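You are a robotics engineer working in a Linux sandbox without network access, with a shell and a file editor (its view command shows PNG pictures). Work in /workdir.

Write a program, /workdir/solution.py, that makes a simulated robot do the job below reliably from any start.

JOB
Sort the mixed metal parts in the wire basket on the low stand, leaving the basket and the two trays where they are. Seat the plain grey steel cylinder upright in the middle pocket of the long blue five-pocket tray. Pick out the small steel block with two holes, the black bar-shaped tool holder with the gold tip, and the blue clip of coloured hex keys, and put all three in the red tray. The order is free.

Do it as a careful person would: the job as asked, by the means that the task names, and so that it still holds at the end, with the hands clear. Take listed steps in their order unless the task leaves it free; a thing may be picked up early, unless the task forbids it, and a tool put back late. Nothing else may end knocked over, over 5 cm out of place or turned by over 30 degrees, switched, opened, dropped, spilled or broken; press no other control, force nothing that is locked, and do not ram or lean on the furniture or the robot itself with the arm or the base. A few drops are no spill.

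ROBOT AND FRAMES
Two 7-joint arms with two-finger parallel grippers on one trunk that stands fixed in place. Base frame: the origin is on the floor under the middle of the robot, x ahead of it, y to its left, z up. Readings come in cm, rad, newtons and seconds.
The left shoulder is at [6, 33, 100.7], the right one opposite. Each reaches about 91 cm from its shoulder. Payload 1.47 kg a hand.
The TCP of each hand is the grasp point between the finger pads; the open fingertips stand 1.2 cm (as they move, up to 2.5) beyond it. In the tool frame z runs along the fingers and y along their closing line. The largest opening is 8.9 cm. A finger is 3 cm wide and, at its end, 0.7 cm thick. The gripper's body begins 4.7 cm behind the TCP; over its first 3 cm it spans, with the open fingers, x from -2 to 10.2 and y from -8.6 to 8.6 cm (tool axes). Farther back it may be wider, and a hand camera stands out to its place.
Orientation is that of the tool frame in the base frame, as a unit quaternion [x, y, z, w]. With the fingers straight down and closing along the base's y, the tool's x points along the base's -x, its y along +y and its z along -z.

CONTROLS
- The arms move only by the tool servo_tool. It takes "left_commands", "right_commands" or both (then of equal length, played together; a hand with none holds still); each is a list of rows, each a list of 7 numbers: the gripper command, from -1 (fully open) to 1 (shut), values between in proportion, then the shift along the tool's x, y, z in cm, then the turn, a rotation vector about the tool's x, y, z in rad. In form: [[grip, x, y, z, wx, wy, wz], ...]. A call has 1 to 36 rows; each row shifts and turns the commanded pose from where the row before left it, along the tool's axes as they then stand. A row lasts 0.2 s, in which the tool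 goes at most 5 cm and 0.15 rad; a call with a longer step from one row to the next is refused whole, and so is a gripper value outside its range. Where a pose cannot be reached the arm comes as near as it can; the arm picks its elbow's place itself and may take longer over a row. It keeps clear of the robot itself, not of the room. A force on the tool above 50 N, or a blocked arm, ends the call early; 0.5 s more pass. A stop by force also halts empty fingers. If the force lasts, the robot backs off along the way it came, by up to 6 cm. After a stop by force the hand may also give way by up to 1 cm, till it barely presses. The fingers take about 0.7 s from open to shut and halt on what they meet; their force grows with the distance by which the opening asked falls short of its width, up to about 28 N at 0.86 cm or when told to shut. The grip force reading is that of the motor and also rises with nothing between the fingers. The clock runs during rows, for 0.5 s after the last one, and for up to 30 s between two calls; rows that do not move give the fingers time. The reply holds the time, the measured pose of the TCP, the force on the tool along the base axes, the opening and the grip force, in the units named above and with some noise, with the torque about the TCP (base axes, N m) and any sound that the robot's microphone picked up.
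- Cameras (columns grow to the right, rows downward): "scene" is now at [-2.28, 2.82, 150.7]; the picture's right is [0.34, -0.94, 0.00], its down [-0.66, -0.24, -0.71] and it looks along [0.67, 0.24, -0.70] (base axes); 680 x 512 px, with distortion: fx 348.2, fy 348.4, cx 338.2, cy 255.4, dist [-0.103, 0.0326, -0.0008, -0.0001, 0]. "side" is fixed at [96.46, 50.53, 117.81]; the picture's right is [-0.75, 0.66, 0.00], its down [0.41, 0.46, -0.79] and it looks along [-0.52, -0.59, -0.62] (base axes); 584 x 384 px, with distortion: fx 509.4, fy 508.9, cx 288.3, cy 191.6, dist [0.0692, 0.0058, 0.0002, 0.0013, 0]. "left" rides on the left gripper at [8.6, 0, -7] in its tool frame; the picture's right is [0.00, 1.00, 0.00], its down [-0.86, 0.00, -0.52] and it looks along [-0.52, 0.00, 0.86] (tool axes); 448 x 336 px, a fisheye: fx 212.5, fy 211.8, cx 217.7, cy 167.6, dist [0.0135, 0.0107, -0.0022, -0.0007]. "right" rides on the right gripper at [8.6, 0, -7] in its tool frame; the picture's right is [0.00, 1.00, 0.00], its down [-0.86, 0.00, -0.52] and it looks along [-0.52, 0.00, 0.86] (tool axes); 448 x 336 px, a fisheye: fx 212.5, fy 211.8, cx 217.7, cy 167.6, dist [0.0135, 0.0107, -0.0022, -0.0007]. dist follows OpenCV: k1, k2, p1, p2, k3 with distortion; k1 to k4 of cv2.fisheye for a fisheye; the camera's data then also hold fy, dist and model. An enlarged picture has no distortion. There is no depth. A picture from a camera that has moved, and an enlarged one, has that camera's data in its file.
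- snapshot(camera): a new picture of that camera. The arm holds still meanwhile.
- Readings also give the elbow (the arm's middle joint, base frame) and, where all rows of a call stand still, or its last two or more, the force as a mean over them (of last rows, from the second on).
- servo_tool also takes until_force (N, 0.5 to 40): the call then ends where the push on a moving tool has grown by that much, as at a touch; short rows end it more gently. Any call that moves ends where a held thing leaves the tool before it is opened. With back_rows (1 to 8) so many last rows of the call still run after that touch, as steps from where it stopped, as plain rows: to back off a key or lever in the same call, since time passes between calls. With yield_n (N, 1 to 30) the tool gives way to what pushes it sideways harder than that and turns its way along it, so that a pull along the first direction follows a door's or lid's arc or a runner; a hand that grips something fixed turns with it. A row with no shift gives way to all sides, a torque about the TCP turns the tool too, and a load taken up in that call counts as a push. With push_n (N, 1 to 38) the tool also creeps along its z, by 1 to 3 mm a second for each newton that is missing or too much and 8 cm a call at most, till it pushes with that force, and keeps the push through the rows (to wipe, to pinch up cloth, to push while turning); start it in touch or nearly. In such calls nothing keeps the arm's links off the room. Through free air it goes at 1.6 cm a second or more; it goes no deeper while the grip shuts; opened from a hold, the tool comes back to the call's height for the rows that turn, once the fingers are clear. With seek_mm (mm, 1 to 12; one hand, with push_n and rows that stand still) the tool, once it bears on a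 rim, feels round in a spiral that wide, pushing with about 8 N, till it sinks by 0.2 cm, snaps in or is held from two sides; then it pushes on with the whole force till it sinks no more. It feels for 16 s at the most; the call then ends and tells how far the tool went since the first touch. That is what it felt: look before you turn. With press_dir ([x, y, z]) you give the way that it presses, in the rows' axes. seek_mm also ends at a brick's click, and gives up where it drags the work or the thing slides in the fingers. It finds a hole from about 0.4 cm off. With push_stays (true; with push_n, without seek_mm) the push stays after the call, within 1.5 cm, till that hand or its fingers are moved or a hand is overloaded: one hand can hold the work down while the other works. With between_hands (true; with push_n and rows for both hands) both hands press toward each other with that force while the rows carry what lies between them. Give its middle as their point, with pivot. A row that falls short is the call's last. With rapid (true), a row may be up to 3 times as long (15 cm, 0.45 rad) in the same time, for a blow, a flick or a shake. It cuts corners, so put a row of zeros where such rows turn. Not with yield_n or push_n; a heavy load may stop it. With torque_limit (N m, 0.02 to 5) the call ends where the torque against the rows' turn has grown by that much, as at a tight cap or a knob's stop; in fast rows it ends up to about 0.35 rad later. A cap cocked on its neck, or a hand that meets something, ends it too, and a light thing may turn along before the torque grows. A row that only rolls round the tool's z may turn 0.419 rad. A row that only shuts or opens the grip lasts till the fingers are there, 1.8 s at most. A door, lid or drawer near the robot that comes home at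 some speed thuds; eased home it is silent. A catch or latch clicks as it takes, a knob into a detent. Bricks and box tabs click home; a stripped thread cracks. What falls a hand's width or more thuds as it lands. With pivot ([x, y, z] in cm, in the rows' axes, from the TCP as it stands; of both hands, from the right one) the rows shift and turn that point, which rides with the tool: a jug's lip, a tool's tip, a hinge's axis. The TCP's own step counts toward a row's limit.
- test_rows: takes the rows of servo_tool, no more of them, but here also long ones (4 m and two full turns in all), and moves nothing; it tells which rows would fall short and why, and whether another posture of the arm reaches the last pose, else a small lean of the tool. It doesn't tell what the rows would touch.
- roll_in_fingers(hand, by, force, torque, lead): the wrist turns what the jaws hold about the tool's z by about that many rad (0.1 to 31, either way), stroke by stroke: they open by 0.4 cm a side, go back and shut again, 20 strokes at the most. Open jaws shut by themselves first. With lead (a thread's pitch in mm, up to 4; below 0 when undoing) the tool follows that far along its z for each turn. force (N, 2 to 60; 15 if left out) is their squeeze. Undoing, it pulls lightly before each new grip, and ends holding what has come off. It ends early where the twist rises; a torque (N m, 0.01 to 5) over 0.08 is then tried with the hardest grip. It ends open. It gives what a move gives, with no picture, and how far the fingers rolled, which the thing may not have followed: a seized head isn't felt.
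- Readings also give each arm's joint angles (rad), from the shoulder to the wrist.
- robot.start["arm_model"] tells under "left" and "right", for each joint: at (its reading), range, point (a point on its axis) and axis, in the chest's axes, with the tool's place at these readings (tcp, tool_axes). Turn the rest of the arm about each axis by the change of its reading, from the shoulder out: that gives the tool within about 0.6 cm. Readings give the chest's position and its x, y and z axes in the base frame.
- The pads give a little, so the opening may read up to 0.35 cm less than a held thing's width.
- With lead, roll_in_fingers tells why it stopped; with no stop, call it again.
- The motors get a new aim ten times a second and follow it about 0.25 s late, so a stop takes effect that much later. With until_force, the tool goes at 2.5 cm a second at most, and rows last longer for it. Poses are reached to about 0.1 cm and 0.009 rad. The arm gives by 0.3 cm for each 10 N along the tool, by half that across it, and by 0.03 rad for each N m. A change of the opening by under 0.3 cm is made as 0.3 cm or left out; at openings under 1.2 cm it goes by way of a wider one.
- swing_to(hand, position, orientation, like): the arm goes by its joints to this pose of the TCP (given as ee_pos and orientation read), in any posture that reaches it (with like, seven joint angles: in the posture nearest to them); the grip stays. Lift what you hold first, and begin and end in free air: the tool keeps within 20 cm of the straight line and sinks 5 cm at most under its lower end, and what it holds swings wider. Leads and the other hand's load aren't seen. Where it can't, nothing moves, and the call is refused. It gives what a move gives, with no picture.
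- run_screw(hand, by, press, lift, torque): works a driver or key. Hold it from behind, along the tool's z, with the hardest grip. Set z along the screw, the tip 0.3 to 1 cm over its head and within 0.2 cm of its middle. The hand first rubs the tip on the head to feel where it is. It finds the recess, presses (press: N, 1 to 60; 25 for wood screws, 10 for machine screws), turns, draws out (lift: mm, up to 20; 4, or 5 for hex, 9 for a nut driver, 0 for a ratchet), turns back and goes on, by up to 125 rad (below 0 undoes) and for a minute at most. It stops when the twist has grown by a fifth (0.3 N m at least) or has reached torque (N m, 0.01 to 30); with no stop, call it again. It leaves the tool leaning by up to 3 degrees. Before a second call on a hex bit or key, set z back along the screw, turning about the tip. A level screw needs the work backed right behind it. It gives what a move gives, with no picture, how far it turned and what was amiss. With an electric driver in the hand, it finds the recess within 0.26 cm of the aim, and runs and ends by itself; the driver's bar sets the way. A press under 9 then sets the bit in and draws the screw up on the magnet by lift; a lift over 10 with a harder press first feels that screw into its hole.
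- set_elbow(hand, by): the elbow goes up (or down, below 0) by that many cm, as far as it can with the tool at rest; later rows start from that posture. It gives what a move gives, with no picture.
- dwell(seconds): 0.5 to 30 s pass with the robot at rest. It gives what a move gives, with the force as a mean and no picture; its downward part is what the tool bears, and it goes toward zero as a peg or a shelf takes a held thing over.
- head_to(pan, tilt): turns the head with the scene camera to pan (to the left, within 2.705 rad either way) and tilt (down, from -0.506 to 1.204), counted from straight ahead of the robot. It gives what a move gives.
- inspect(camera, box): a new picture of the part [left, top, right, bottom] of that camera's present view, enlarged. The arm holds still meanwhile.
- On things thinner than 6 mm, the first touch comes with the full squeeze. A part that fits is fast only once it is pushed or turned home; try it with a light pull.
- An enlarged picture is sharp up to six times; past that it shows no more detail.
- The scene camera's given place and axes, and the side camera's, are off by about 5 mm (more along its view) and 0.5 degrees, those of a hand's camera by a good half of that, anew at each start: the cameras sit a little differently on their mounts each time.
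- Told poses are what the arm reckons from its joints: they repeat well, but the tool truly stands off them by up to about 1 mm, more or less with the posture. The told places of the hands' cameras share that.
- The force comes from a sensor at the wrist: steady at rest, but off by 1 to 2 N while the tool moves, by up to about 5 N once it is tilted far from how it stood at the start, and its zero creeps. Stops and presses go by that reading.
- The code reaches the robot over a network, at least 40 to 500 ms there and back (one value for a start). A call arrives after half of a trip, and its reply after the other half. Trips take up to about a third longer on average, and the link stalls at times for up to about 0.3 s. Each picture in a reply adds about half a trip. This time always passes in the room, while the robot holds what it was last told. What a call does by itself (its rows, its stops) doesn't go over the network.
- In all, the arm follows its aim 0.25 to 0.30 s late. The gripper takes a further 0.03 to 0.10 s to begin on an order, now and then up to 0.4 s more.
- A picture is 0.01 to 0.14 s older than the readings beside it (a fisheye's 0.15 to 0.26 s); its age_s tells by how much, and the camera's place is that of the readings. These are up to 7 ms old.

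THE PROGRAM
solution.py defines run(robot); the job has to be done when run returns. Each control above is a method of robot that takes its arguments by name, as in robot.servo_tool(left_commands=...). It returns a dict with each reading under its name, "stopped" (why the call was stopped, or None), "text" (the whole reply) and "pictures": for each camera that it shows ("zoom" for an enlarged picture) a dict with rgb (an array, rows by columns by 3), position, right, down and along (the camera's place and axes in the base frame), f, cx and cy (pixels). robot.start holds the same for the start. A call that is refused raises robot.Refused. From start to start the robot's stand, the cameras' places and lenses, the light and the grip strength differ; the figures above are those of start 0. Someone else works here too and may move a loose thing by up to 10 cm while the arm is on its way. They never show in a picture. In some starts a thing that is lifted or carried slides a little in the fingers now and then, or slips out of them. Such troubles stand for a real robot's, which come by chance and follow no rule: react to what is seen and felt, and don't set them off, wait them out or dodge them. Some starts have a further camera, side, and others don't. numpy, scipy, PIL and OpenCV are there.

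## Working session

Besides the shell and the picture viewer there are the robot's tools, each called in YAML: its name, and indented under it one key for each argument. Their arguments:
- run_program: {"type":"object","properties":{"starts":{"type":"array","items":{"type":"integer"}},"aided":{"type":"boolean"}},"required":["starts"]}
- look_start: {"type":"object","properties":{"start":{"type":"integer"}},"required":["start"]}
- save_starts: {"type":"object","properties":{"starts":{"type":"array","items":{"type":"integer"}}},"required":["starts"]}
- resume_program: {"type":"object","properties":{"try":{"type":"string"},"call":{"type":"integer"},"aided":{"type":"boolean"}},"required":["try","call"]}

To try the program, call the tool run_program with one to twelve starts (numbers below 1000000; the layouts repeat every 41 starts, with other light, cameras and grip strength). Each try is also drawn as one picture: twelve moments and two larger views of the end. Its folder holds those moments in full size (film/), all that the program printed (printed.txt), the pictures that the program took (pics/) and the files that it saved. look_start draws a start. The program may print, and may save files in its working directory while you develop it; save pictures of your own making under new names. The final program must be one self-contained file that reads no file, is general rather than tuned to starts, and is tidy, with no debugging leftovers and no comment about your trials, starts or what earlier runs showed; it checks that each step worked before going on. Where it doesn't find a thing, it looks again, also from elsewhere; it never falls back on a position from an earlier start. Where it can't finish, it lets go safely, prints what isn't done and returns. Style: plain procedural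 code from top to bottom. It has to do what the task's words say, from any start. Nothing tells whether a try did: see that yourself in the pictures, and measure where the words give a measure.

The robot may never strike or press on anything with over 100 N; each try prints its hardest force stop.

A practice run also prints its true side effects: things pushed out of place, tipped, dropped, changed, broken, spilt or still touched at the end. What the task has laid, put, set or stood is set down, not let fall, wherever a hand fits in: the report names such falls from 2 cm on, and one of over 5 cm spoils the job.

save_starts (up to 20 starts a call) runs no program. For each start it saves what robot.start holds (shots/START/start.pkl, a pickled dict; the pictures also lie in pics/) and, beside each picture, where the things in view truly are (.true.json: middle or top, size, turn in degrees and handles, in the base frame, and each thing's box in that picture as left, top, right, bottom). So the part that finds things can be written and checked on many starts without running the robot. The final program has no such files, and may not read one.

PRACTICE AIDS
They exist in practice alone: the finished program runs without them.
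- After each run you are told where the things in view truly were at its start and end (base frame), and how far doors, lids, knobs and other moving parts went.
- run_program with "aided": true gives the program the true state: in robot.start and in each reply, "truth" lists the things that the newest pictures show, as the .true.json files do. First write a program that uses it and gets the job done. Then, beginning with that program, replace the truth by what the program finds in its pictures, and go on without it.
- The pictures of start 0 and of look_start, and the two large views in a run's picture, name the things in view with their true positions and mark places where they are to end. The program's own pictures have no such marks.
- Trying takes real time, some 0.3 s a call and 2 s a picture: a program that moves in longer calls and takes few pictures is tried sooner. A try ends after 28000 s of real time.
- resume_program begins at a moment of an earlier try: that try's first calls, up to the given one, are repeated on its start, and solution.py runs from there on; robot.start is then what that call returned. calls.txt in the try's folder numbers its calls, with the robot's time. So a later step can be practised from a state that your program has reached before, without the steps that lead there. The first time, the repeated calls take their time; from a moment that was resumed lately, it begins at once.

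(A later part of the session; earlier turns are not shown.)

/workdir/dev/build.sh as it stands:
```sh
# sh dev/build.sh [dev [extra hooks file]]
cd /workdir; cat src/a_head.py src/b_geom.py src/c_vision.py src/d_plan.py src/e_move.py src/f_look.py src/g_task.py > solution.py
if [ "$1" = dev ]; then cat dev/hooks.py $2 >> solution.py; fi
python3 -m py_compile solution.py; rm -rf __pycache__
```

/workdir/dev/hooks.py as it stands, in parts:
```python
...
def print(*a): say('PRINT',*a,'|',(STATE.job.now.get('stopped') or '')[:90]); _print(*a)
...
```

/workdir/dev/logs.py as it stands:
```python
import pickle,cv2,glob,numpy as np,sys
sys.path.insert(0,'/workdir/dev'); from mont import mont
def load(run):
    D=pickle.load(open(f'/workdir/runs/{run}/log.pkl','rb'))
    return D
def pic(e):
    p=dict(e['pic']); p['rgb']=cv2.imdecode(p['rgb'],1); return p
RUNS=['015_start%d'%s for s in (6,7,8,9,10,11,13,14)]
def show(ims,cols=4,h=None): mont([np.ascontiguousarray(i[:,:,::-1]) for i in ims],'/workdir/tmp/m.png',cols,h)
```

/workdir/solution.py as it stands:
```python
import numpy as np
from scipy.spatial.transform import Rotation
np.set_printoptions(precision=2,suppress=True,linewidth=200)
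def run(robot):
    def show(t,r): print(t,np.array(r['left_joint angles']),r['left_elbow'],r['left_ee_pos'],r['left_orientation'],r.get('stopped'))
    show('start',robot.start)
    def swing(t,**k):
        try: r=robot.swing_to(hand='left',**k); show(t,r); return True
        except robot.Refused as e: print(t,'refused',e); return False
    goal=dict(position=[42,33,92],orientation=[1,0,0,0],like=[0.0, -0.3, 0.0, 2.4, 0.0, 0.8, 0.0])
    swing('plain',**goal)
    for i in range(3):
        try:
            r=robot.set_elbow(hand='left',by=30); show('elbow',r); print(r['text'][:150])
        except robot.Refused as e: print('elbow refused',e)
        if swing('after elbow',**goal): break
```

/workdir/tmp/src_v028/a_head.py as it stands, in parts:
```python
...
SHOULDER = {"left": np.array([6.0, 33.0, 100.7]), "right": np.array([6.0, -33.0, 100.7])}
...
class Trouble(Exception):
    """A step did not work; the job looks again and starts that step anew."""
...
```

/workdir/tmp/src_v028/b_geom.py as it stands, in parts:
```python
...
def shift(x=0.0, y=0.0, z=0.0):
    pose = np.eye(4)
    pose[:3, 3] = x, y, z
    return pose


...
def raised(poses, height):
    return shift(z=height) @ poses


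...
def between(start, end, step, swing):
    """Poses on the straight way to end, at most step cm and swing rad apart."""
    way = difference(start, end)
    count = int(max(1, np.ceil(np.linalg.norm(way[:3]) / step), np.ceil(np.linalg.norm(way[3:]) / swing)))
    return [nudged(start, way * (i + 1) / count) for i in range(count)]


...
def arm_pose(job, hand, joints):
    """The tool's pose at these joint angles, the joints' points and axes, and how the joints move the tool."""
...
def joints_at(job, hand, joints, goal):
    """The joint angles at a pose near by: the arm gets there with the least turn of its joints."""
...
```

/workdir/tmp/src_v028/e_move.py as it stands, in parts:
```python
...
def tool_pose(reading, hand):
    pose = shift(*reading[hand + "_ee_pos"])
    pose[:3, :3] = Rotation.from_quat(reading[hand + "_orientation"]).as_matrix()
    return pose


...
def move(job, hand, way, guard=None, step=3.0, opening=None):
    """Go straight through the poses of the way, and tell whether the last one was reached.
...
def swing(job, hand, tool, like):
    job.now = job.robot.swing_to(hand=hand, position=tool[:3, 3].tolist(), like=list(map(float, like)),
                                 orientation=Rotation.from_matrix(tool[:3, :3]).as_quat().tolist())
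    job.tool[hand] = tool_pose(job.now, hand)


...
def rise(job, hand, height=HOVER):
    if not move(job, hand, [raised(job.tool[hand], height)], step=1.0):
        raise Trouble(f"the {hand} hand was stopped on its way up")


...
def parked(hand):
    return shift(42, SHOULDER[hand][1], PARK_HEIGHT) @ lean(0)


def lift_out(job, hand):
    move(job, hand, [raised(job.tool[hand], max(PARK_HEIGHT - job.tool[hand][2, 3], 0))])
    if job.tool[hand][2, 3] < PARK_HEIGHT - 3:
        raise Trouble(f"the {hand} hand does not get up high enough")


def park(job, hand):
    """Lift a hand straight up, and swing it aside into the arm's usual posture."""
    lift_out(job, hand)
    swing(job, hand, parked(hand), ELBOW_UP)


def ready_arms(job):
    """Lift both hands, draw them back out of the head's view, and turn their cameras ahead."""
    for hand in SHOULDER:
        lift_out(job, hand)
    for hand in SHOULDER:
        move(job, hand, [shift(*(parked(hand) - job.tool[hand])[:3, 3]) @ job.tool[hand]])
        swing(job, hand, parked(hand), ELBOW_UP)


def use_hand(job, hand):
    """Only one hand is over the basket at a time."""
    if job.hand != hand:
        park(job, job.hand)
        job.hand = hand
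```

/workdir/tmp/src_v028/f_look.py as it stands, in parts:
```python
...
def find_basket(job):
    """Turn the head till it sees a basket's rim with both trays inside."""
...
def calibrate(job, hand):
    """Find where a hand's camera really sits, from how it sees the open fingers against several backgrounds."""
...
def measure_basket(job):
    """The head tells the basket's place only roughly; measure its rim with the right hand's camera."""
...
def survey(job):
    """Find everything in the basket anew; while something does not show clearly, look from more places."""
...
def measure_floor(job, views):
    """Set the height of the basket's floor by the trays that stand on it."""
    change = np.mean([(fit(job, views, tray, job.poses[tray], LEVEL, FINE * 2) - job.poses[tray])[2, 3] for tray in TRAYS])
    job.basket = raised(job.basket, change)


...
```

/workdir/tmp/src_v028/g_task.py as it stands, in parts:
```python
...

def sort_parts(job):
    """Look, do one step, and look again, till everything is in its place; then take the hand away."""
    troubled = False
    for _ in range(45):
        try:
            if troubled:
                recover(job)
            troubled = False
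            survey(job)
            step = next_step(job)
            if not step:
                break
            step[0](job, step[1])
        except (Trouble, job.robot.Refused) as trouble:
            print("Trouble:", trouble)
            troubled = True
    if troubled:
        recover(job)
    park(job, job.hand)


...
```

```bash
cd /workdir && export OMP_NUM_THREADS=1 && cat > tmp/s6.py <<'E'
exec(open('/workdir/dev/vis.py').read())
import glob,pickle,os
S={int(os.path.basename(p)):pickle.load(open(p+'/start.pkl','rb')) for p in glob.glob('/workdir/shots/*')}
for r in glob.glob('/workdir/runs/02[2368]_*'): S[int(r.split('start')[1])]=pickle.load(open(r+'/log.pkl','rb'))['start']
def follow(job,h,q,way):
    for a,b in zip(way,way[1:]):
        for P in between(a,b,1.0,.1): q=joints_at(job,h,q,P)
    return q
rows=[]
for k,s in sorted(S.items()):
    job=SimpleNamespace(robot=SimpleNamespace(start=s))
    for h in SHOULDER:
        T=tool_pose(s,h); q=np.array(s[h+'_joint angles']); up=raised(T,max(92-T[2,3],0)); back=shift(*(parked(h)-up)[:3,3])@up
        q1=follow(job,h,q,[T,up]); q2=follow(job,h,q1,[up,back])
        home=np.array([0,-.31,0,2.5,0,.95,0])
        def sweep(q):
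            P=np.array([arm_pose(job,h,q+(home-q)*t)[0][:3,3] for t in np.linspace(0,1,30)])
            d=P[-1]-P[0]; t=np.clip((P-P[0])@d/max(d@d,1e-6),0,1)
            return np.linalg.norm(P-P[0]-t[:,None]*d,axis=1).max(), min(P[0,2],P[-1,2])-P[:,2].min()
        rows.append((k,h,T[:3,3],q,q1,q2,sweep(q1),sweep(q2)))
print(len(rows))
for r in sorted(rows,key=lambda r:-max(r[7][0]/20,r[7][1]/5))[:26]:
    print(r[0],r[1],r[2].round(),r[3],'->',r[5][:3],'direct dev %.0f sink %.1f'%r[6],'| after back dev %.0f sink %.1f'%r[7])
print('worst direct')
for r in sorted(rows,key=lambda r:-max(r[6][0]/20,r[6][1]/5))[:10]:
    print(r[0],r[1],r[2].round(),r[3],'->',r[5][:3],'direct dev %.0f sink %.1f'%r[6],'| after back dev %.0f sink %.1f'%r[7])
P=np.array([r[2]*[1,np.sign(r[2][1]),1] for r in rows]); print(P.min(0),P.max(0))
E
python3 tmp/s6.py
```

```text
238
55 left [52. 34. 90.] [-1.4   0.97  1.68  2.1  -1.    1.36 -2.46] -> [-1.72  1.03  1.98] direct dev 13 sink 12.4 | after back dev 18 sink 15.0
39 right [ 51. -20.  84.] [-0.93  0.53  1.28  2.19 -0.67  0.9  -2.38] -> [-1.91  0.74  2.05] direct dev 7 sink 7.0 | after back dev 15 sink 13.4
62 right [ 53. -18.  86.] [-0.84  0.55  1.24  2.1  -0.65  0.96 -2.38] -> [-1.92  0.72  2.06] direct dev 6 sink 6.0 | after back dev 15 sink 13.3
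103 right [ 53. -27.  81.] [-0.99  0.63  1.2   2.15 -0.79  0.9  -2.46] -> [-1.92  0.72  2.06] direct dev 7 sink 7.2 | after back dev 15 sink 13.3
28 right [ 56. -20.  82.] [-0.72  0.68  1.1   2.   -0.76  0.95 -2.37] -> [-1.93  0.71  2.06] direct dev 6 sink 5.5 | after back dev 15 sink 13.2
29 right [ 52. -20.  80.] [-0.77  0.61  1.1   2.15 -0.76  0.84 -2.34] -> [-1.93  0.71  2.06] direct dev 6 sink 6.1 | after back dev 15 sink 13.2
13 right [ 60. -28.  80.] [-0.81  0.81  1.05  1.88 -0.85  0.99 -2.5 ] -> [-1.94  0.71  2.07] direct dev 5 sink 5.3 | after back dev 15 sink 13.2
128 right [ 54. -27.  88.] [-1.12  0.55  1.36  2.1  -0.64  1.02 -2.56] -> [-1.94  0.71  2.06] direct dev 7 sink 6.9 | after back dev 15 sink 13.2
26 right [ 59. -21.  84.] [-0.68  0.74  1.09  1.84 -0.76  1.05 -2.42] -> [-1.94  0.71  2.06] direct dev 5 sink 4.8 | after back dev 15 sink 13.2
140 right [ 58. -26.  80.] [-0.81  0.78  1.06  1.94 -0.85  0.96 -2.46] -> [-1.93  0.71  2.06] direct dev 6 sink 5.6 | after back dev 15 sink 13.2
157 right [ 59. -20.  83.] [-0.65  0.76  1.07  1.84 -0.78  1.03 -2.4 ] -> [-1.94  0.71  2.06] direct dev 5 sink 4.7 | after back dev 15 sink 13.2
42 right [ 59. -21.  84.] [-0.7   0.73  1.1   1.86 -0.76  1.04 -2.43] -> [-1.94  0.71  2.06] direct dev 5 sink 4.9 | after back dev 15 sink 13.2
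146 right [ 62. -20.  86.] [-0.62  0.77  1.07  1.72 -0.75  1.12 -2.45] -> [-1.95  0.7   2.07] direct dev 4 sink 4.0 | after back dev 15 sink 13.2
101 right [ 61. -22.  82.] [-0.66  0.79  1.06  1.79 -0.8   1.05 -2.44] -> [-1.94  0.7   2.07] direct dev 5 sink 4.5 | after back dev 15 sink 13.1
3 right [ 55. -22.  87.] [-0.88  0.57  1.24  2.02 -0.64  1.02 -2.47] -> [-1.94  0.7   2.07] direct dev 6 sink 5.7 | after back dev 15 sink 13.1
152 right [ 61. -19.  85.] [-0.61  0.77  1.07  1.75 -0.75  1.1  -2.43] -> [-1.94  0.7   2.07] direct dev 4 sink 4.2 | after back dev 15 sink 13.1
133 right [ 56. -19.  83.] [-0.7   0.67  1.11  1.96 -0.73  0.98 -2.38] -> [-1.94  0.7   2.07] direct dev 5 sink 5.1 | after back dev 15 sink 13.1
153 right [ 56. -21.  87.] [-0.82  0.6   1.2   1.98 -0.66  1.03 -2.45] -> [-1.94  0.7   2.07] direct dev 6 sink 5.5 | after back dev 15 sink 13.1
107 right [ 57. -30.  83.] [-0.97  0.69  1.16  2.02 -0.78  0.97 -2.55] -> [-1.95  0.7   2.07] direct dev 6 sink 6.2 | after back dev 15 sink 13.1
116 right [ 62. -22.  85.] [-0.63  0.8   1.06  1.71 -0.77  1.12 -2.47] -> [-1.94  0.7   2.07] direct dev 4 sink 4.0 | after back dev 15 sink 13.1
58 right [ 57. -30.  84.] [-0.98  0.69  1.18  1.98 -0.78  1.01 -2.56] -> [-1.94  0.7   2.07] direct dev 6 sink 6.1 | after back dev 15 sink 13.1
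130 right [ 61. -19.  86.] [-0.6   0.75  1.08  1.74 -0.73  1.12 -2.43] -> [-1.94  0.7   2.07] direct dev 4 sink 4.1 | after back dev 15 sink 13.1
35 right [ 55. -18.  90.] [-0.79  0.55  1.24  1.95 -0.59  1.08 -2.44] -> [-1.94  0.7   2.07] direct dev 5 sink 5.2 | after back dev 15 sink 13.1
31 right [ 61. -24.  85.] [-0.75  0.74  1.11  1.81 -0.75  1.08 -2.5 ] -> [-1.94  0.7   2.07] direct dev 5 sink 4.8 | after back dev 15 sink 13.1
151 right [ 62. -19.  88.] [-0.6   0.74  1.09  1.68 -0.72  1.17 -2.46] -> [-1.95  0.7   2.07] direct dev 4 sink 3.8 | after back dev 15 sink 13.1
155 right [ 48. -17.  80.] [-0.73  0.47  1.08  2.29 -0.65  0.73 -2.32] -> [-1.95  0.7   2.07] direct dev 6 sink 5.9 | after back dev 15 sink 13.1
worst direct
55 left [52. 34. 90.] [-1.4   0.97  1.68  2.1  -1.    1.36 -2.46] -> [-1.72  1.03  1.98] direct dev 13 sink 12.4 | after back dev 18 sink 15.0
103 right [ 53. -27.  81.] [-0.99  0.63  1.2   2.15 -0.79  0.9  -2.46] -> [-1.92  0.72  2.06] direct dev 7 sink 7.2 | after back dev 15 sink 13.3
39 right [ 51. -20.  84.] [-0.93  0.53  1.28  2.19 -0.67  0.9  -2.38] -> [-1.91  0.74  2.05] direct dev 7 sink 7.0 | after back dev 15 sink 13.4
128 right [ 54. -27.  88.] [-1.12  0.55  1.36  2.1  -0.64  1.02 -2.56] -> [-1.94  0.71  2.06] direct dev 7 sink 6.9 | after back dev 15 sink 13.2
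159 left [56. 33. 79.] [-1.03  0.71  1.1   2.08 -0.85  0.89 -2.57] -> [-1.97  0.68  2.08] direct dev 7 sink 6.6 | after back dev 15 sink 13.0
107 right [ 57. -30.  83.] [-0.97  0.69  1.16  2.02 -0.78  0.97 -2.55] -> [-1.95  0.7   2.07] direct dev 6 sink 6.2 | after back dev 15 sink 13.1
58 right [ 57. -30.  84.] [-0.98  0.69  1.18  1.98 -0.78  1.01 -2.56] -> [-1.94  0.7   2.07] direct dev 6 sink 6.1 | after back dev 15 sink 13.1
29 right [ 52. -20.  80.] [-0.77  0.61  1.1   2.15 -0.76  0.84 -2.34] -> [-1.93  0.71  2.06] direct dev 6 sink 6.1 | after back dev 15 sink 13.2
35 left [55. 33. 86.] [ 0.31  0.74 -0.54  1.39 -2.75 -1.11 -0.28] -> [ 0.55  0.22 -0.64] direct dev 24 sink 0.0 | after back dev 25 sink 0.3
62 right [ 53. -18.  86.] [-0.84  0.55  1.24  2.1  -0.65  0.96 -2.38] -> [-1.92  0.72  2.06] direct dev 6 sink 6.0 | after back dev 15 sink 13.3
[32.06  9.6  78.98] [64.66 37.31 89.95]
```

```bash
cd /workdir && python3 - <<'E'
p='src/e_move.py'; s=open(p).read()
old=s[s.index('def park(job, hand):'):s.index('def use_hand(job, hand):')]
new='''def park(job, hand):
    """Lift a hand straight up, and swing it aside into the arm's usual posture; if refused, start from higher up."""
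    lift_out(job, hand)
    for _ in range(4):
        try:
            return swing(job, hand, parked(hand), ELBOW_UP)
        except job.robot.Refused:
            job.now = job.robot.set_elbow(hand=hand, by=30)
            rise(job, hand, 3.0)
    raise Trouble(f"the {hand} arm finds no way into its usual posture")


def ready_arms(job):
    """Lift both hands and elbows, draw the hands back out of the head's view, and turn their cameras ahead."""
    for hand in SHOULDER:
        lift_out(job, hand)
        job.now = job.robot.set_elbow(hand=hand, by=30)
    for hand in SHOULDER:
        move(job, hand, [shift(*(parked(hand) - job.tool[hand])[:3, 3]) @ job.tool[hand]])
        park(job, hand)


'''
open(p,'w').write(s.replace(old,new))
E
cat > dev/only_ready.py <<'E'

def run(robot):
    job = SimpleNamespace(robot=robot, now=robot.start, hand="right", load=None, basket=None, poses={}, mounts={},
                          tool={hand: tool_pose(robot.start, hand) for hand in SHOULDER}, opening=dict.fromkeys(SHOULDER, FULL_OPENING))
    out=[]
    class W:
        def __getattr__(s,k):
            f=getattr(robot,k)
            if k in('start','Refused'): return f
            def g(**kw):
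                h=kw.get('hand')
                if k=='swing_to': out.append(h[0]+str(np.round(job.now[h+'_joint angles'],1)[[0,1,2,4,6]].tolist()))
                try: r=f(**kw)
                except robot.Refused as e: out.append(f'REFUSED {k} {e}'); raise
                if r['stopped']: out.append('STOP '+r['stopped'][:60])
                if k=='swing_to': out.append('%.1fs'%(r['time']-job.now['time']))
                return r
            return g
    job.robot=W()
    try: ready_arms(job)
    except Exception as e: out.append(repr(e))
    print(*out,'end',max(abs(np.array(job.now[h+'_joint angles'])-[0,-.31,0,2.5,0,.95,0]).max() for h in SHOULDER).round(2))
E
cat src/[a-g]_*.py dev/only_ready.py > solution.py
```

```text
(no output)
```

run_program:
  starts: [59,55,39,103,35,159,63,40]
  aided: true

```text
start 59: the program ran to its end; ended at 21 s after 10 calls; force stops 0; side effects: none; picture: runs/033_start59/film.png
truly, at the start (base frame, cm): steel blank middle [67.7, 20.7, 56.8], turned 135.0 degrees; blue tray third pocket top [75.0, 2.7, 54.2], turned -135.0 degrees; spare chuck jaw middle [63.4, 2.3, 54.7], turned 135.0 degrees; reject tray middle [82.0, -4.2, 55.8], turned -135.0 degrees; turning tool holder middle [62.1, 13.7, 55.0], turned 135.0 degrees; hex key set middle [73.3, 12.3, 55.2], turned 135.0 degrees; stand mat middle [71.8, 9.9, 52.7], its own corners [[109.8, 5.3, 53.1], [69.7, 44.7, 48.4], [36.8, 11.5, 47.6], [76.1, -27.8, 53.1]], 96% lying open; bright parts basket middle [74.0, 3.1, 64.1], turned 135.0 degrees; pocket tray middle [75.0, 2.7, 54.6], turned -135.0 degrees
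truly, at the end (base frame, cm): steel blank middle [67.7, 20.7, 56.8], turned 135.0 degrees; blue tray third pocket top [75.0, 2.7, 54.2], turned -135.0 degrees; spare chuck jaw middle [63.4, 2.3, 54.7], turned 135.0 degrees; reject tray middle [82.0, -4.2, 55.8], turned -135.0 degrees; turning tool holder middle [62.1, 13.7, 55.0], turned 135.0 degrees; hex key set middle [73.3, 12.3, 55.2], turned 135.0 degrees
l[-1.8, 0.9, 2.0, -0.8, -2.5] 4.0s r[0.7, -0.4, -0.7, -0.3, -2.9] 4.2s end 0.01

start 55: the program ran to its end; ended at 20 s after 10 calls; force stops 0; side effects: none; picture: runs/033_start55/film.png
truly, at the start (base frame, cm): steel blank middle [67.7, 20.7, 56.8], turned 135.0 degrees; blue tray third pocket top [75.0, 2.7, 54.2], turned -135.0 degrees; spare chuck jaw middle [63.4, 2.3, 54.7], turned 135.0 degrees; reject tray middle [82.0, -4.2, 55.8], turned -135.0 degrees; turning tool holder middle [62.1, 13.7, 55.0], turned 135.0 degrees; hex key set middle [73.3, 12.3, 55.2], turned 135.0 degrees; bright parts basket middle [74.0, 3.1, 64.1], turned 135.0 degrees; pocket tray middle [75.0, 2.7, 54.6], turned -135.0 degrees
truly, at the end (base frame, cm): steel blank middle [67.7, 20.7, 56.8], turned 135.0 degrees; blue tray third pocket top [75.0, 2.7, 54.2], turned -135.0 degrees; spare chuck jaw middle [63.4, 2.3, 54.7], turned 135.0 degrees; reject tray middle [82.0, -4.2, 55.8], turned -135.0 degrees; turning tool holder middle [62.1, 13.7, 55.0], turned 135.0 degrees; hex key set middle [73.3, 12.3, 55.2], turned 135.0 degrees
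l[-2.0, 0.6, 2.1, -0.6, -2.7] 4.3s r[0.3, -0.3, -0.3, -0.1, -3.1] 4.3s end 0.01

start 39: the program ran to its end; ended at 23 s after 10 calls; force stops 0; side effects: none; picture: runs/033_start39/film.png
truly, at the start (base frame, cm): steel blank middle [64.1, 17.2, 56.8], turned 135.0 degrees; blue tray third pocket top [71.5, -0.8, 54.2], turned -135.0 degrees; spare chuck jaw middle [59.9, -1.2, 54.7], turned 135.0 degrees; reject tray middle [78.5, -7.8, 55.8], turned -135.0 degrees; turning tool holder middle [58.6, 10.2, 55.0], turned 135.0 degrees; hex key set middle [69.8, 8.7, 55.2], turned 135.0 degrees; stand mat middle [68.3, 6.4, 52.7], its own corners [[106.3, 1.7, 53.1], [66.1, 41.2, 48.4], [33.3, 7.9, 47.6], [72.6, -31.3, 53.1]], 96% lying open; bright parts basket middle [70.5, -0.5, 64.1], turned 135.0 degrees; pocket tray middle [71.5, -0.8, 54.6], turned -135.0 degrees
truly, at the end (base frame, cm): steel blank middle [64.1, 17.2, 56.8], turned 135.0 degrees; blue tray third pocket top [71.5, -0.8, 54.2], turned -135.0 degrees; spare chuck jaw middle [59.9, -1.2, 54.7], turned 135.0 degrees; reject tray middle [78.5, -7.8, 55.8], turned -135.0 degrees; turning tool holder middle [58.6, 10.2, 55.0], turned 135.0 degrees; hex key set middle [69.8, 8.7, 55.2], turned 135.0 degrees
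l[0.2, -0.3, -0.2, -0.1, -3.1] 4.4s r[0.3, -0.3, -0.2, -0.1, -3.1] 4.4s end 0.02

start 103: the program ran to its end; ended at 22 s after 10 calls; force stops 0; side effects: none; picture: runs/033_start103/film.png
truly, at the start (base frame, cm): steel blank middle [67.7, 13.7, 56.8], turned 135.0 degrees; blue tray third pocket top [75.0, -4.3, 54.2], turned -135.0 degrees; spare chuck jaw middle [63.4, -4.7, 54.7], turned 135.0 degrees; reject tray middle [82.0, -11.3, 55.8], turned -135.0 degrees; turning tool holder middle [62.1, 6.7, 55.0], turned 135.0 degrees; hex key set middle [73.3, 5.2, 55.2], turned 135.0 degrees; bright parts basket middle [74.0, -4.0, 64.1], turned 135.0 degrees; pocket tray middle [75.0, -4.3, 54.6], turned -135.0 degrees; stand mat middle [71.8, 2.9, 52.7], its own corners [[109.8, -1.8, 53.1], [69.7, 37.7, 48.4], [36.8, 4.4, 47.6], [76.1, -34.9, 53.1]], 96% lying open
truly, at the end (base frame, cm): steel blank middle [67.7, 13.7, 56.8], turned 135.0 degrees; blue tray third pocket top [75.0, -4.3, 54.2], turned -135.0 degrees; spare chuck jaw middle [63.4, -4.7, 54.7], turned 135.0 degrees; reject tray middle [82.0, -11.3, 55.8], turned -135.0 degrees; turning tool holder middle [62.1, 6.7, 55.0], turned 135.0 degrees; hex key set middle [73.3, 5.2, 55.2], turned 135.0 degrees
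l[-2.1, 0.6, 2.2, -0.5, -2.7] 4.3s r[0.3, -0.3, -0.3, -0.1, -3.1] 4.3s end 0.02

start 35: the program ran to its end; ended at 21 s after 10 calls; force stops 0; side effects: none; picture: runs/033_start35/film.png
truly, at the start (base frame, cm): steel blank middle [64.1, 17.2, 56.8], turned 135.0 degrees; blue tray third pocket top [71.5, -0.8, 54.2], turned -135.0 degrees; spare chuck jaw middle [59.9, -1.2, 54.7], turned 135.0 degrees; reject tray middle [78.5, -7.8, 55.8], turned -135.0 degrees; turning tool holder middle [58.6, 10.2, 55.0], turned 135.0 degrees; hex key set middle [69.8, 8.7, 55.2], turned 135.0 degrees; bright parts basket middle [70.5, -0.5, 64.1], turned 135.0 degrees; pocket tray middle [71.5, -0.8, 54.6], turned -135.0 degrees; stand mat middle [68.3, 6.4, 52.7], its own corners [[106.3, 1.7, 53.1], [66.1, 41.2, 48.4], [33.3, 7.9, 47.6], [72.6, -31.3, 53.1]], 96% lying open
truly, at the end (base frame, cm): steel blank middle [64.1, 17.2, 56.8], turned 135.0 degrees; blue tray third pocket top [71.5, -0.8, 54.2], turned -135.0 degrees; spare chuck jaw middle [59.9, -1.2, 54.7], turned 135.0 degrees; reject tray middle [78.5, -7.8, 55.8], turned -135.0 degrees; turning tool holder middle [58.6, 10.2, 55.0], turned 135.0 degrees; hex key set middle [69.8, 8.7, 55.2], turned 135.0 degrees
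l[0.4, 0.2, -0.5, -3.0, -0.1] 4.3s r[0.3, -0.3, -0.3, -0.1, -3.1] 4.4s end 0.01

start 159: the program ran to its end; ended at 22 s after 10 calls; force stops 0; side effects: none; picture: runs/033_start159/film.png
truly, at the start (base frame, cm): steel blank middle [67.7, 20.7, 56.8], turned 135.0 degrees; blue tray third pocket top [75.0, 2.7, 54.2], turned -135.0 degrees; spare chuck jaw middle [63.4, 2.3, 54.7], turned 135.0 degrees; reject tray middle [82.0, -4.2, 55.8], turned -135.0 degrees; turning tool holder middle [62.1, 13.7, 55.0], turned 135.0 degrees; hex key set middle [73.3, 12.3, 55.2], turned 135.0 degrees; stand mat middle [71.8, 9.9, 52.7], its own corners [[109.8, 5.3, 53.1], [69.7, 44.7, 48.4], [36.8, 11.5, 47.6], [76.1, -27.8, 53.1]], 96% lying open; bright parts basket middle [74.0, 3.1, 64.1], turned 135.0 degrees; pocket tray middle [75.0, 2.7, 54.6], turned -135.0 degrees
truly, at the end (base frame, cm): steel blank middle [67.7, 20.7, 56.8], turned 135.0 degrees; blue tray third pocket top [75.0, 2.7, 54.2], turned -135.0 degrees; spare chuck jaw middle [63.4, 2.3, 54.7], turned 135.0 degrees; reject tray middle [82.0, -4.2, 55.8], turned -135.0 degrees; turning tool holder middle [62.1, 13.7, 55.0], turned 135.0 degrees; hex key set middle [73.3, 12.3, 55.2], turned 135.0 degrees
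l[-2.1, 0.5, 2.2, -0.5, -2.7] 4.4s r[0.3, -0.3, -0.3, -0.1, -3.1] 4.3s end 0.04

start 63: the program ran to its end; ended at 20 s after 10 calls; force stops 0; side effects: none; picture: runs/033_start63/film.png
truly, at the start (base frame, cm): steel blank middle [67.7, 20.7, 56.8], turned 135.0 degrees; blue tray third pocket top [75.0, 2.7, 54.2], turned -135.0 degrees; spare chuck jaw middle [63.4, 2.3, 54.7], turned 135.0 degrees; reject tray middle [82.0, -4.2, 55.8], turned -135.0 degrees; turning tool holder middle [62.1, 13.7, 55.0], turned 135.0 degrees; hex key set middle [73.3, 12.3, 55.2], turned 135.0 degrees; bright parts basket middle [74.0, 3.1, 64.1], turned 135.0 degrees; pocket tray middle [75.0, 2.7, 54.6], turned -135.0 degrees; stand mat middle [71.8, 9.9, 52.7], its own corners [[109.8, 5.3, 53.1], [69.7, 44.7, 48.4], [36.8, 11.5, 47.6], [76.1, -27.8, 53.1]], 96% lying open
truly, at the end (base frame, cm): steel blank middle [67.7, 20.7, 56.8], turned 135.0 degrees; blue tray third pocket top [75.0, 2.7, 54.2], turned -135.0 degrees; spare chuck jaw middle [63.4, 2.3, 54.7], turned 135.0 degrees; reject tray middle [82.0, -4.2, 55.8], turned -135.0 degrees; turning tool holder middle [62.1, 13.7, 55.0], turned 135.0 degrees; hex key set middle [73.3, 12.3, 55.2], turned 135.0 degrees
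l[0.5, -0.4, -0.5, -0.2, -3.0] 4.2s r[0.3, -0.3, -0.3, -0.1, -3.1] 4.2s end 0.02

start 40: the program ran to its end; ended at 21 s after 10 calls; force stops 0; side effects: none; picture: runs/033_start40/film.png
truly, at the start (base frame, cm): steel blank middle [64.1, 17.2, 56.8], turned 135.0 degrees; blue tray third pocket top [71.5, -0.8, 54.2], turned -135.0 degrees; spare chuck jaw middle [59.9, -1.2, 54.7], turned 135.0 degrees; reject tray middle [78.5, -7.8, 55.8], turned -135.0 degrees; turning tool holder middle [58.6, 10.2, 55.0], turned 135.0 degrees; hex key set middle [69.8, 8.7, 55.2], turned 135.0 degrees; bright parts basket middle [70.5, -0.5, 64.1], turned 135.0 degrees; pocket tray middle [71.5, -0.8, 54.6], turned -135.0 degrees; stand mat middle [68.3, 6.4, 52.7], its own corners [[106.3, 1.7, 53.1], [66.1, 41.2, 48.4], [33.3, 7.9, 47.6], [72.6, -31.3, 53.1]], 96% lying open
truly, at the end (base frame, cm): steel blank middle [64.1, 17.2, 56.8], turned 135.0 degrees; blue tray third pocket top [71.5, -0.8, 54.2], turned -135.0 degrees; spare chuck jaw middle [59.9, -1.2, 54.7], turned 135.0 degrees; reject tray middle [78.5, -7.8, 55.8], turned -135.0 degrees; turning tool holder middle [58.6, 10.2, 55.0], turned 135.0 degrees; hex key set middle [69.8, 8.7, 55.2], turned 135.0 degrees
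l[0.7, -0.4, -0.6, -0.3, -2.9] 4.1s r[0.3, -0.3, -0.3, -0.1, -3.1] 4.3s end 0.01
```

```bash
cd /workdir && cut -c1-210 runs/028_start54/notes.txt | sed -n '1,14p;48,80p'; for r in runs/028_*; do echo -n "$(basename $r | cut -c10-): "; grep survey $r/notes.txt | head -1 | sed -E 's/\*\*\[[^]]*\][^|]*/** /g' | cut -c8-; done
```

```text
  18.1 head basket [73.87 -3.57 54.77] -44.8
  28.2 mount left [ 0.4   0.   -0.15]
  36.2 mount right [-0.02  0.27 -0.03]
  43.1 wide basket [74.44 -4.22 53.73] -45.3
 108.2 survey #20 views 12 | blu 0.74 e0.33 | red 0.62 e0.31 | cyl 0.58 **[ 0.3  -0.17 -0.07] a0 t0/0 | key 0.62 **[ 0.33 -0.2  -0.07] a-0 t0/0 | hol 0.69 e0.31 | blo 0.49 e0.32
 108.2      blu(u-0.8 v0.4 z0.8 az44 t0) red(u-10.7 v0.4 z2.0 az45 t0) cyl(u17.1 v7.9 z3.0 az-50 t-0) key(u7.1 v5.9 z1.4 az135 t0) hol(u16.2 v-1.0 z1.0 az45 t0) blo(u7.1 v-8.0 z0.9 az45 t0)
 108.2 floor 53.75
 200.6 survey #32 views 12 | blu 0.73 e0.31 | red 0.63 e0.30 | cyl 0.58 e0.34 | key 0.62 **[ 0.32 -0.18 -0.05] a-0 t0/0 | hol 0.67 e0.31 | blo 0.49 e0.30
 200.6      blu(u-0.8 v0.4 z0.8 az44 t0) red(u-10.6 v0.4 z2.0 az45 t0) cyl(u17.1 v7.9 z3.0 az-51 t0) key(u7.1 v5.9 z1.4 az135 t0) hol(u16.2 v-1.0 z1.0 az45 t0) blo(u7.1 v-8.1 z0.9 az45 t0)
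 200.6 PLAN keys left relay cost 0.48 pick (u7.8 v5.9 z3.6 az-45 t15) place (u8.8 v5.4 z3.6 az15 t15) drop 0.0 3s
 247.2     remeasure #33 keys True 0.68 **[-0.42  0.42 -0.05] a-0 t0/0
 254.0     load #34 keys shift 0.11 swing 0 e0.06
 260.1     load #35 keys shift 0.17 swing 0 e0.12
 260.1     aim cost 0.09 of inf (u8.9 v5.4 z3.6 az15 t15) drop 0.0
 704.7 survey #91 views 4 | blu 0.75 **[ 0.26 -0.27 -0.05] a-1 t0/0 | red 0.64 **[ 0.23 -0.31 -0.05] a0 t0/0 | cyl 0.64 **[ 0.42 -0.21 -0.05] a0 t0/0 | key 0.67 **[ 0.28 -0.28 -0.05] a0 t0/0 | hol 0.72 e0.33 | 
 704.7      blu(u-0.8 v0.3 z0.8 az44 t0) red(u-10.8 v0.4 z2.0 az44 t-0) cyl(u17.1 v7.9 z3.0 az-51 t0) key[2.6 2.4 1.4]0 hol(u16.1 v-1.1 z1.0 az45 t-0) blo[-5.  -1.1  0.9]0
 704.7 SLIDE block ('right', '(u-8.5 v-5.6 z3.6 az44 t19)', '0.0>0.0')
 723.8     remeasure #92 red True 0.63 **[-1.16 -1.39 -0.05] a0 t0/0
 723.8     remeasure #92 keys True 0.68 **[ 1.02  0.73 -0.05] a-0 t0/0
 723.8     remeasure #92 block True 0.41 **[ 1.48  0.96 -0.05] a0 t0/0
 748.2 survey #96 views 4 | blu 0.74 **[ 0.25 -0.3  -0.05] a-1 t0/0 | red 0.67 **[ 0.23 -0.32 -0.05] a-0 t0/0 | cyl 0.61 **[ 0.31 -0.27 -0.05] a0 t0/0 | key 0.67 **[ 0.3  -0.23 -0.05] a-0 t0/0 | hol 0.74 **[ 0.
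 748.2      blu(u-0.8 v0.3 z0.8 az44 t-0) red(u-11.2 v0.3 z2.0 az46 t0) cyl(u17.1 v7.9 z3.0 az-50 t-0) key[2.7 2.4 1.4]-0 hol(u16.1 v-1.1 z1.0 az45 t0) blo[-5.  -3.   0.9]0
 748.2 PLAN holder right final cost 2.58 pick (u16.1 v-5.7 z3.3 az45 t27) place (u-11.6 v-5.6 z5.5 az42 t17) drop 0.0 7s
 776.2     remeasure #97 holder True 0.57 **[-0.59 -0.86 -0.1 ] a-0 t0/0
 783.9     load #98 holder shift 0.02 swing 0 e0.19
 790.1     remeasure #100 red True 0.68 **[-1.11 -1.45 -0.05] a-0 t0/0
 790.1     remeasure #100 keys True 0.51 **[ 1.45  1.21 -0.05] a-1 t0/0
 790.1     remeasure #100 block True 0.32 **[ 1.66  1.44 -0.05] a-1 t0/0
 790.1     load #100 holder shift 0.05 swing 0 e0.11
 790.1     aim cost 0.89 of 3.40 (u-11.4 v-5.5 z5.4 az42 t17) drop 0.0
 798.9     lower -0.07
 812.9 survey #104 views 4 | blu 0.75 **[ 0.29 -0.29 -0.05] a-1 t0/0 | red 0.67 **[ 0.27 -0.33 -0.05] a-0 t0/0 | cyl 0.66 **[ 0.34 -0.24 -0.05] a0 t0/0 | key 0.62 **[ 0.32 -0.27 -0.05] a-0 t0/0 | hol 0.47 **[ 0
 812.9      blu(u-0.9 v0.3 z0.8 az44 t0) red(u-11.2 v0.4 z2.0 az46 t0) cyl(u17.1 v7.9 z3.0 az-52 t0) key[2.7 2.4 1.4]0 hol[-2.2 -0.6  1. ]0 blo[-5.  -2.9  0.9]-0
 812.9 PLAN cylinder right final cost 0.68 pick (u17.1 v7.9 z5.2 az45 t31) place (u-0.9 v0.3 z5.6 az47 t31) drop 0.0 2s
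 836.5     remeasure #105 cylinder True 0.64 e0.07
 844.2     load #106 cylinder shift 0.08 swing 0 e0.13
 855.5     remeasure #108 blue True 0.61 **[ 3.04  2.87 -0.05] a-0 t0/0
 855.5     load #108 cylinder shift 0.04 swing 0 e0.04
 855.5     aim cost 0.00 of 3.00 (u-0.5 v0.2 z5.6 az47 t31) drop 0.0
 861.8     lower 0.03
 875.8 survey #112 views 4 | blu 0.73 e0.28 | red 0.71 e0.26 | cyl 0.68 e0.24 | key 0.62 e0.26 | hol 0.49 **[ 0.04 -0.34 -0.1 ] a0 t0/0 | blo 0.59 e0.31
 875.8      blu(u-0.7 v0.4 z0.8 az44 t0) red(u-11.0 v0.4 z2.0 az46 t-0) cyl(u-0.8 v0.4 z3.4 az-45 t0) key[2.6 2.4 1.4]0 hol[-2.2 -0.6  1. ]0 blo[-5.  -3.   0.9]0
 889.7 PRINT All four parts are in their places. | 
52: survey #12 views 4 | blu 0.82 e0.15 | red 0.73 e0.09 | cyl 0.66 e0.09 | key 0.66 e0.07 | hol 0.77 e0.17 | blo 0.53 e0.05
53: survey #12 views 4 | blu 0.82 e0.08 | red 0.74 e0.16 | cyl 0.68 e0.13 | key 0.69 e0.19 | hol 0.81 e0.16 | blo 0.60 e0.10
54: survey #20 views 12 | blu 0.74 e0.33 | red 0.62 e0.31 | cyl 0.58 ** | key 0.62 ** | hol 0.69 e0.31 | blo 0.49 e0.32
55: survey #12 views 4 | blu 0.79 e0.12 | red 0.73 e0.21 | cyl 0.71 e0.16 | key 0.66 e0.26 | hol 0.79 e0.16 | blo 0.60 e0.12
56: survey #12 views 4 | blu 0.89 e0.03 | red 0.78 e0.05 | cyl 0.71 e0.10 | key 0.72 e0.09 | hol 0.76 e0.03 | blo 0.62 e0.15
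57: survey #12 views 4 | blu 0.86 e0.24 | red 0.74 e0.15 | cyl 0.65 e0.19 | key 0.69 e0.18 | hol 0.79 e0.19 | blo 0.63 e0.23
58: survey #12 views 4 | blu 0.78 e0.23 | red 0.67 e0.26 | cyl 0.74 e0.14 | key 0.71 e0.23 | hol 0.82 e0.13 | blo 0.60 e0.19
59: 60: survey #12 views 4 | blu 0.80 e0.04 | red 0.73 e0.08 | cyl 0.65 e0.07 | key 0.65 e0.11 | hol 0.77 e0.12 | blo 0.50 e0.12
61: survey #12 views 4 | blu 0.80 e0.10 | red 0.70 e0.05 | cyl 0.67 e0.10 | key 0.64 e0.12 | hol 0.78 e0.10 | blo 0.59 e0.10
62: survey #12 views 4 | blu 0.89 e0.09 | red 0.82 e0.09 | cyl 0.75 e0.13 | key 0.73 e0.18 | hol 0.82 e0.08 | blo 0.63 e0.14
63: survey #12 views 4 | blu 0.82 e0.14 | red 0.70 e0.16 | cyl 0.64 e0.11 | key 0.65 e0.23 | hol 0.74 e0.17 | blo 0.51 e0.22
```

```bash
cd /workdir && python3 - <<'E'
p='src/g_task.py'; s=open(p).read()
old=s[s.index('def sort_parts(job):'):]
new='''def prepare(job):
    """Get the arms ready, check their cameras and measure the basket; start over if any of that fails."""
    for _ in range(3):
        try:
            ready_arms(job)
            find_basket(job)
            for hand in SHOULDER:
                calibrate(job, hand)
            measure_basket(job)
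            return measure_floor(job, survey(job))
        except (Trouble, job.robot.Refused) as trouble:
            print("Trouble:", trouble)
    raise Trouble("the work cannot be begun")


''' + old.replace('''        ready_arms(job)
        find_basket(job)
        for hand in SHOULDER:
            calibrate(job, hand)
        measure_basket(job)
        measure_floor(job, survey(job))
        sort_parts(job)
''','''        prepare(job)
        sort_parts(job)
''')
open(p,'w').write(s.replace(old,new))
E
sh dev/build.sh; awk 'length>120 {print FILENAME":"FNR": "length}' src/*.py; tail -55 solution.py; python3 -m pyflakes solution.py 2>&1 | head
```

```text
src/c_vision.py:38: 121
src/c_vision.py:56: 124
src/c_vision.py:83: 122
src/c_vision.py:203: 123
src/d_plan.py:113: 121
src/d_plan.py:181: 121
src/d_plan.py:256: 125
src/d_plan.py:276: 123
src/d_plan.py:277: 125
src/d_plan.py:307: 122
src/e_move.py:102: 122
src/f_look.py:71: 121
src/f_look.py:83: 122
src/f_look.py:99: 123
src/f_look.py:124: 121
    for name in TRAY_SIDE:
        if name not in waiting and "holder" in waiting and job.slides[name] < 3 and wall_gap(job, name) > 0.25:
            return slide_part, name
    waiting = [name for name in waiting if name in job.poses and job.tries[name] < 14 and job.setbacks[name] < 8]
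    return (move_part, min(waiting, key=lambda name: job.setbacks[name] // 4)) if waiting else None


def prepare(job):
    """Get the arms ready, check their cameras and measure the basket; start over if any of that fails."""
    for _ in range(3):
        try:
            ready_arms(job)
            find_basket(job)
            for hand in SHOULDER:
                calibrate(job, hand)
            measure_basket(job)
            return measure_floor(job, survey(job))
        except (Trouble, job.robot.Refused) as trouble:
            print("Trouble:", trouble)
    raise Trouble("the work cannot be begun")


def sort_parts(job):
    """Look, do one step, and look again, till everything is in its place; then take the hand away."""
    troubled = False
    for _ in range(45):
        try:
            if troubled:
                recover(job)
            troubled = False
            survey(job)
            step = next_step(job)
            if not step:
                break
            step[0](job, step[1])
        except (Trouble, job.robot.Refused) as trouble:
            print("Trouble:", trouble)
            troubled = True
    if troubled:
        recover(job)
    park(job, job.hand)


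def run(robot):
    job = SimpleNamespace(robot=robot, now=robot.start, hand="right", load=None, basket=None, poses={}, mounts={},
                          tool={hand: tool_pose(robot.start, hand) for hand in SHOULDER},
                          opening=dict.fromkeys(SHOULDER, FULL_OPENING), edges=edge_models(),
                          tries=Counter(), setbacks=Counter(), stops=Counter(), slides=Counter(), failures=[])
    try:
        prepare(job)
        sort_parts(job)
    except (Trouble, robot.Refused) as trouble:
        print("Trouble:", trouble)
    missing = [WORDS[name] for name in PARTS if not is_placed(job, name)]
    print("Not in place: " + ", ".join(missing) if missing else "All four parts are in their places.")
python3.13: No module named pyflakes
```

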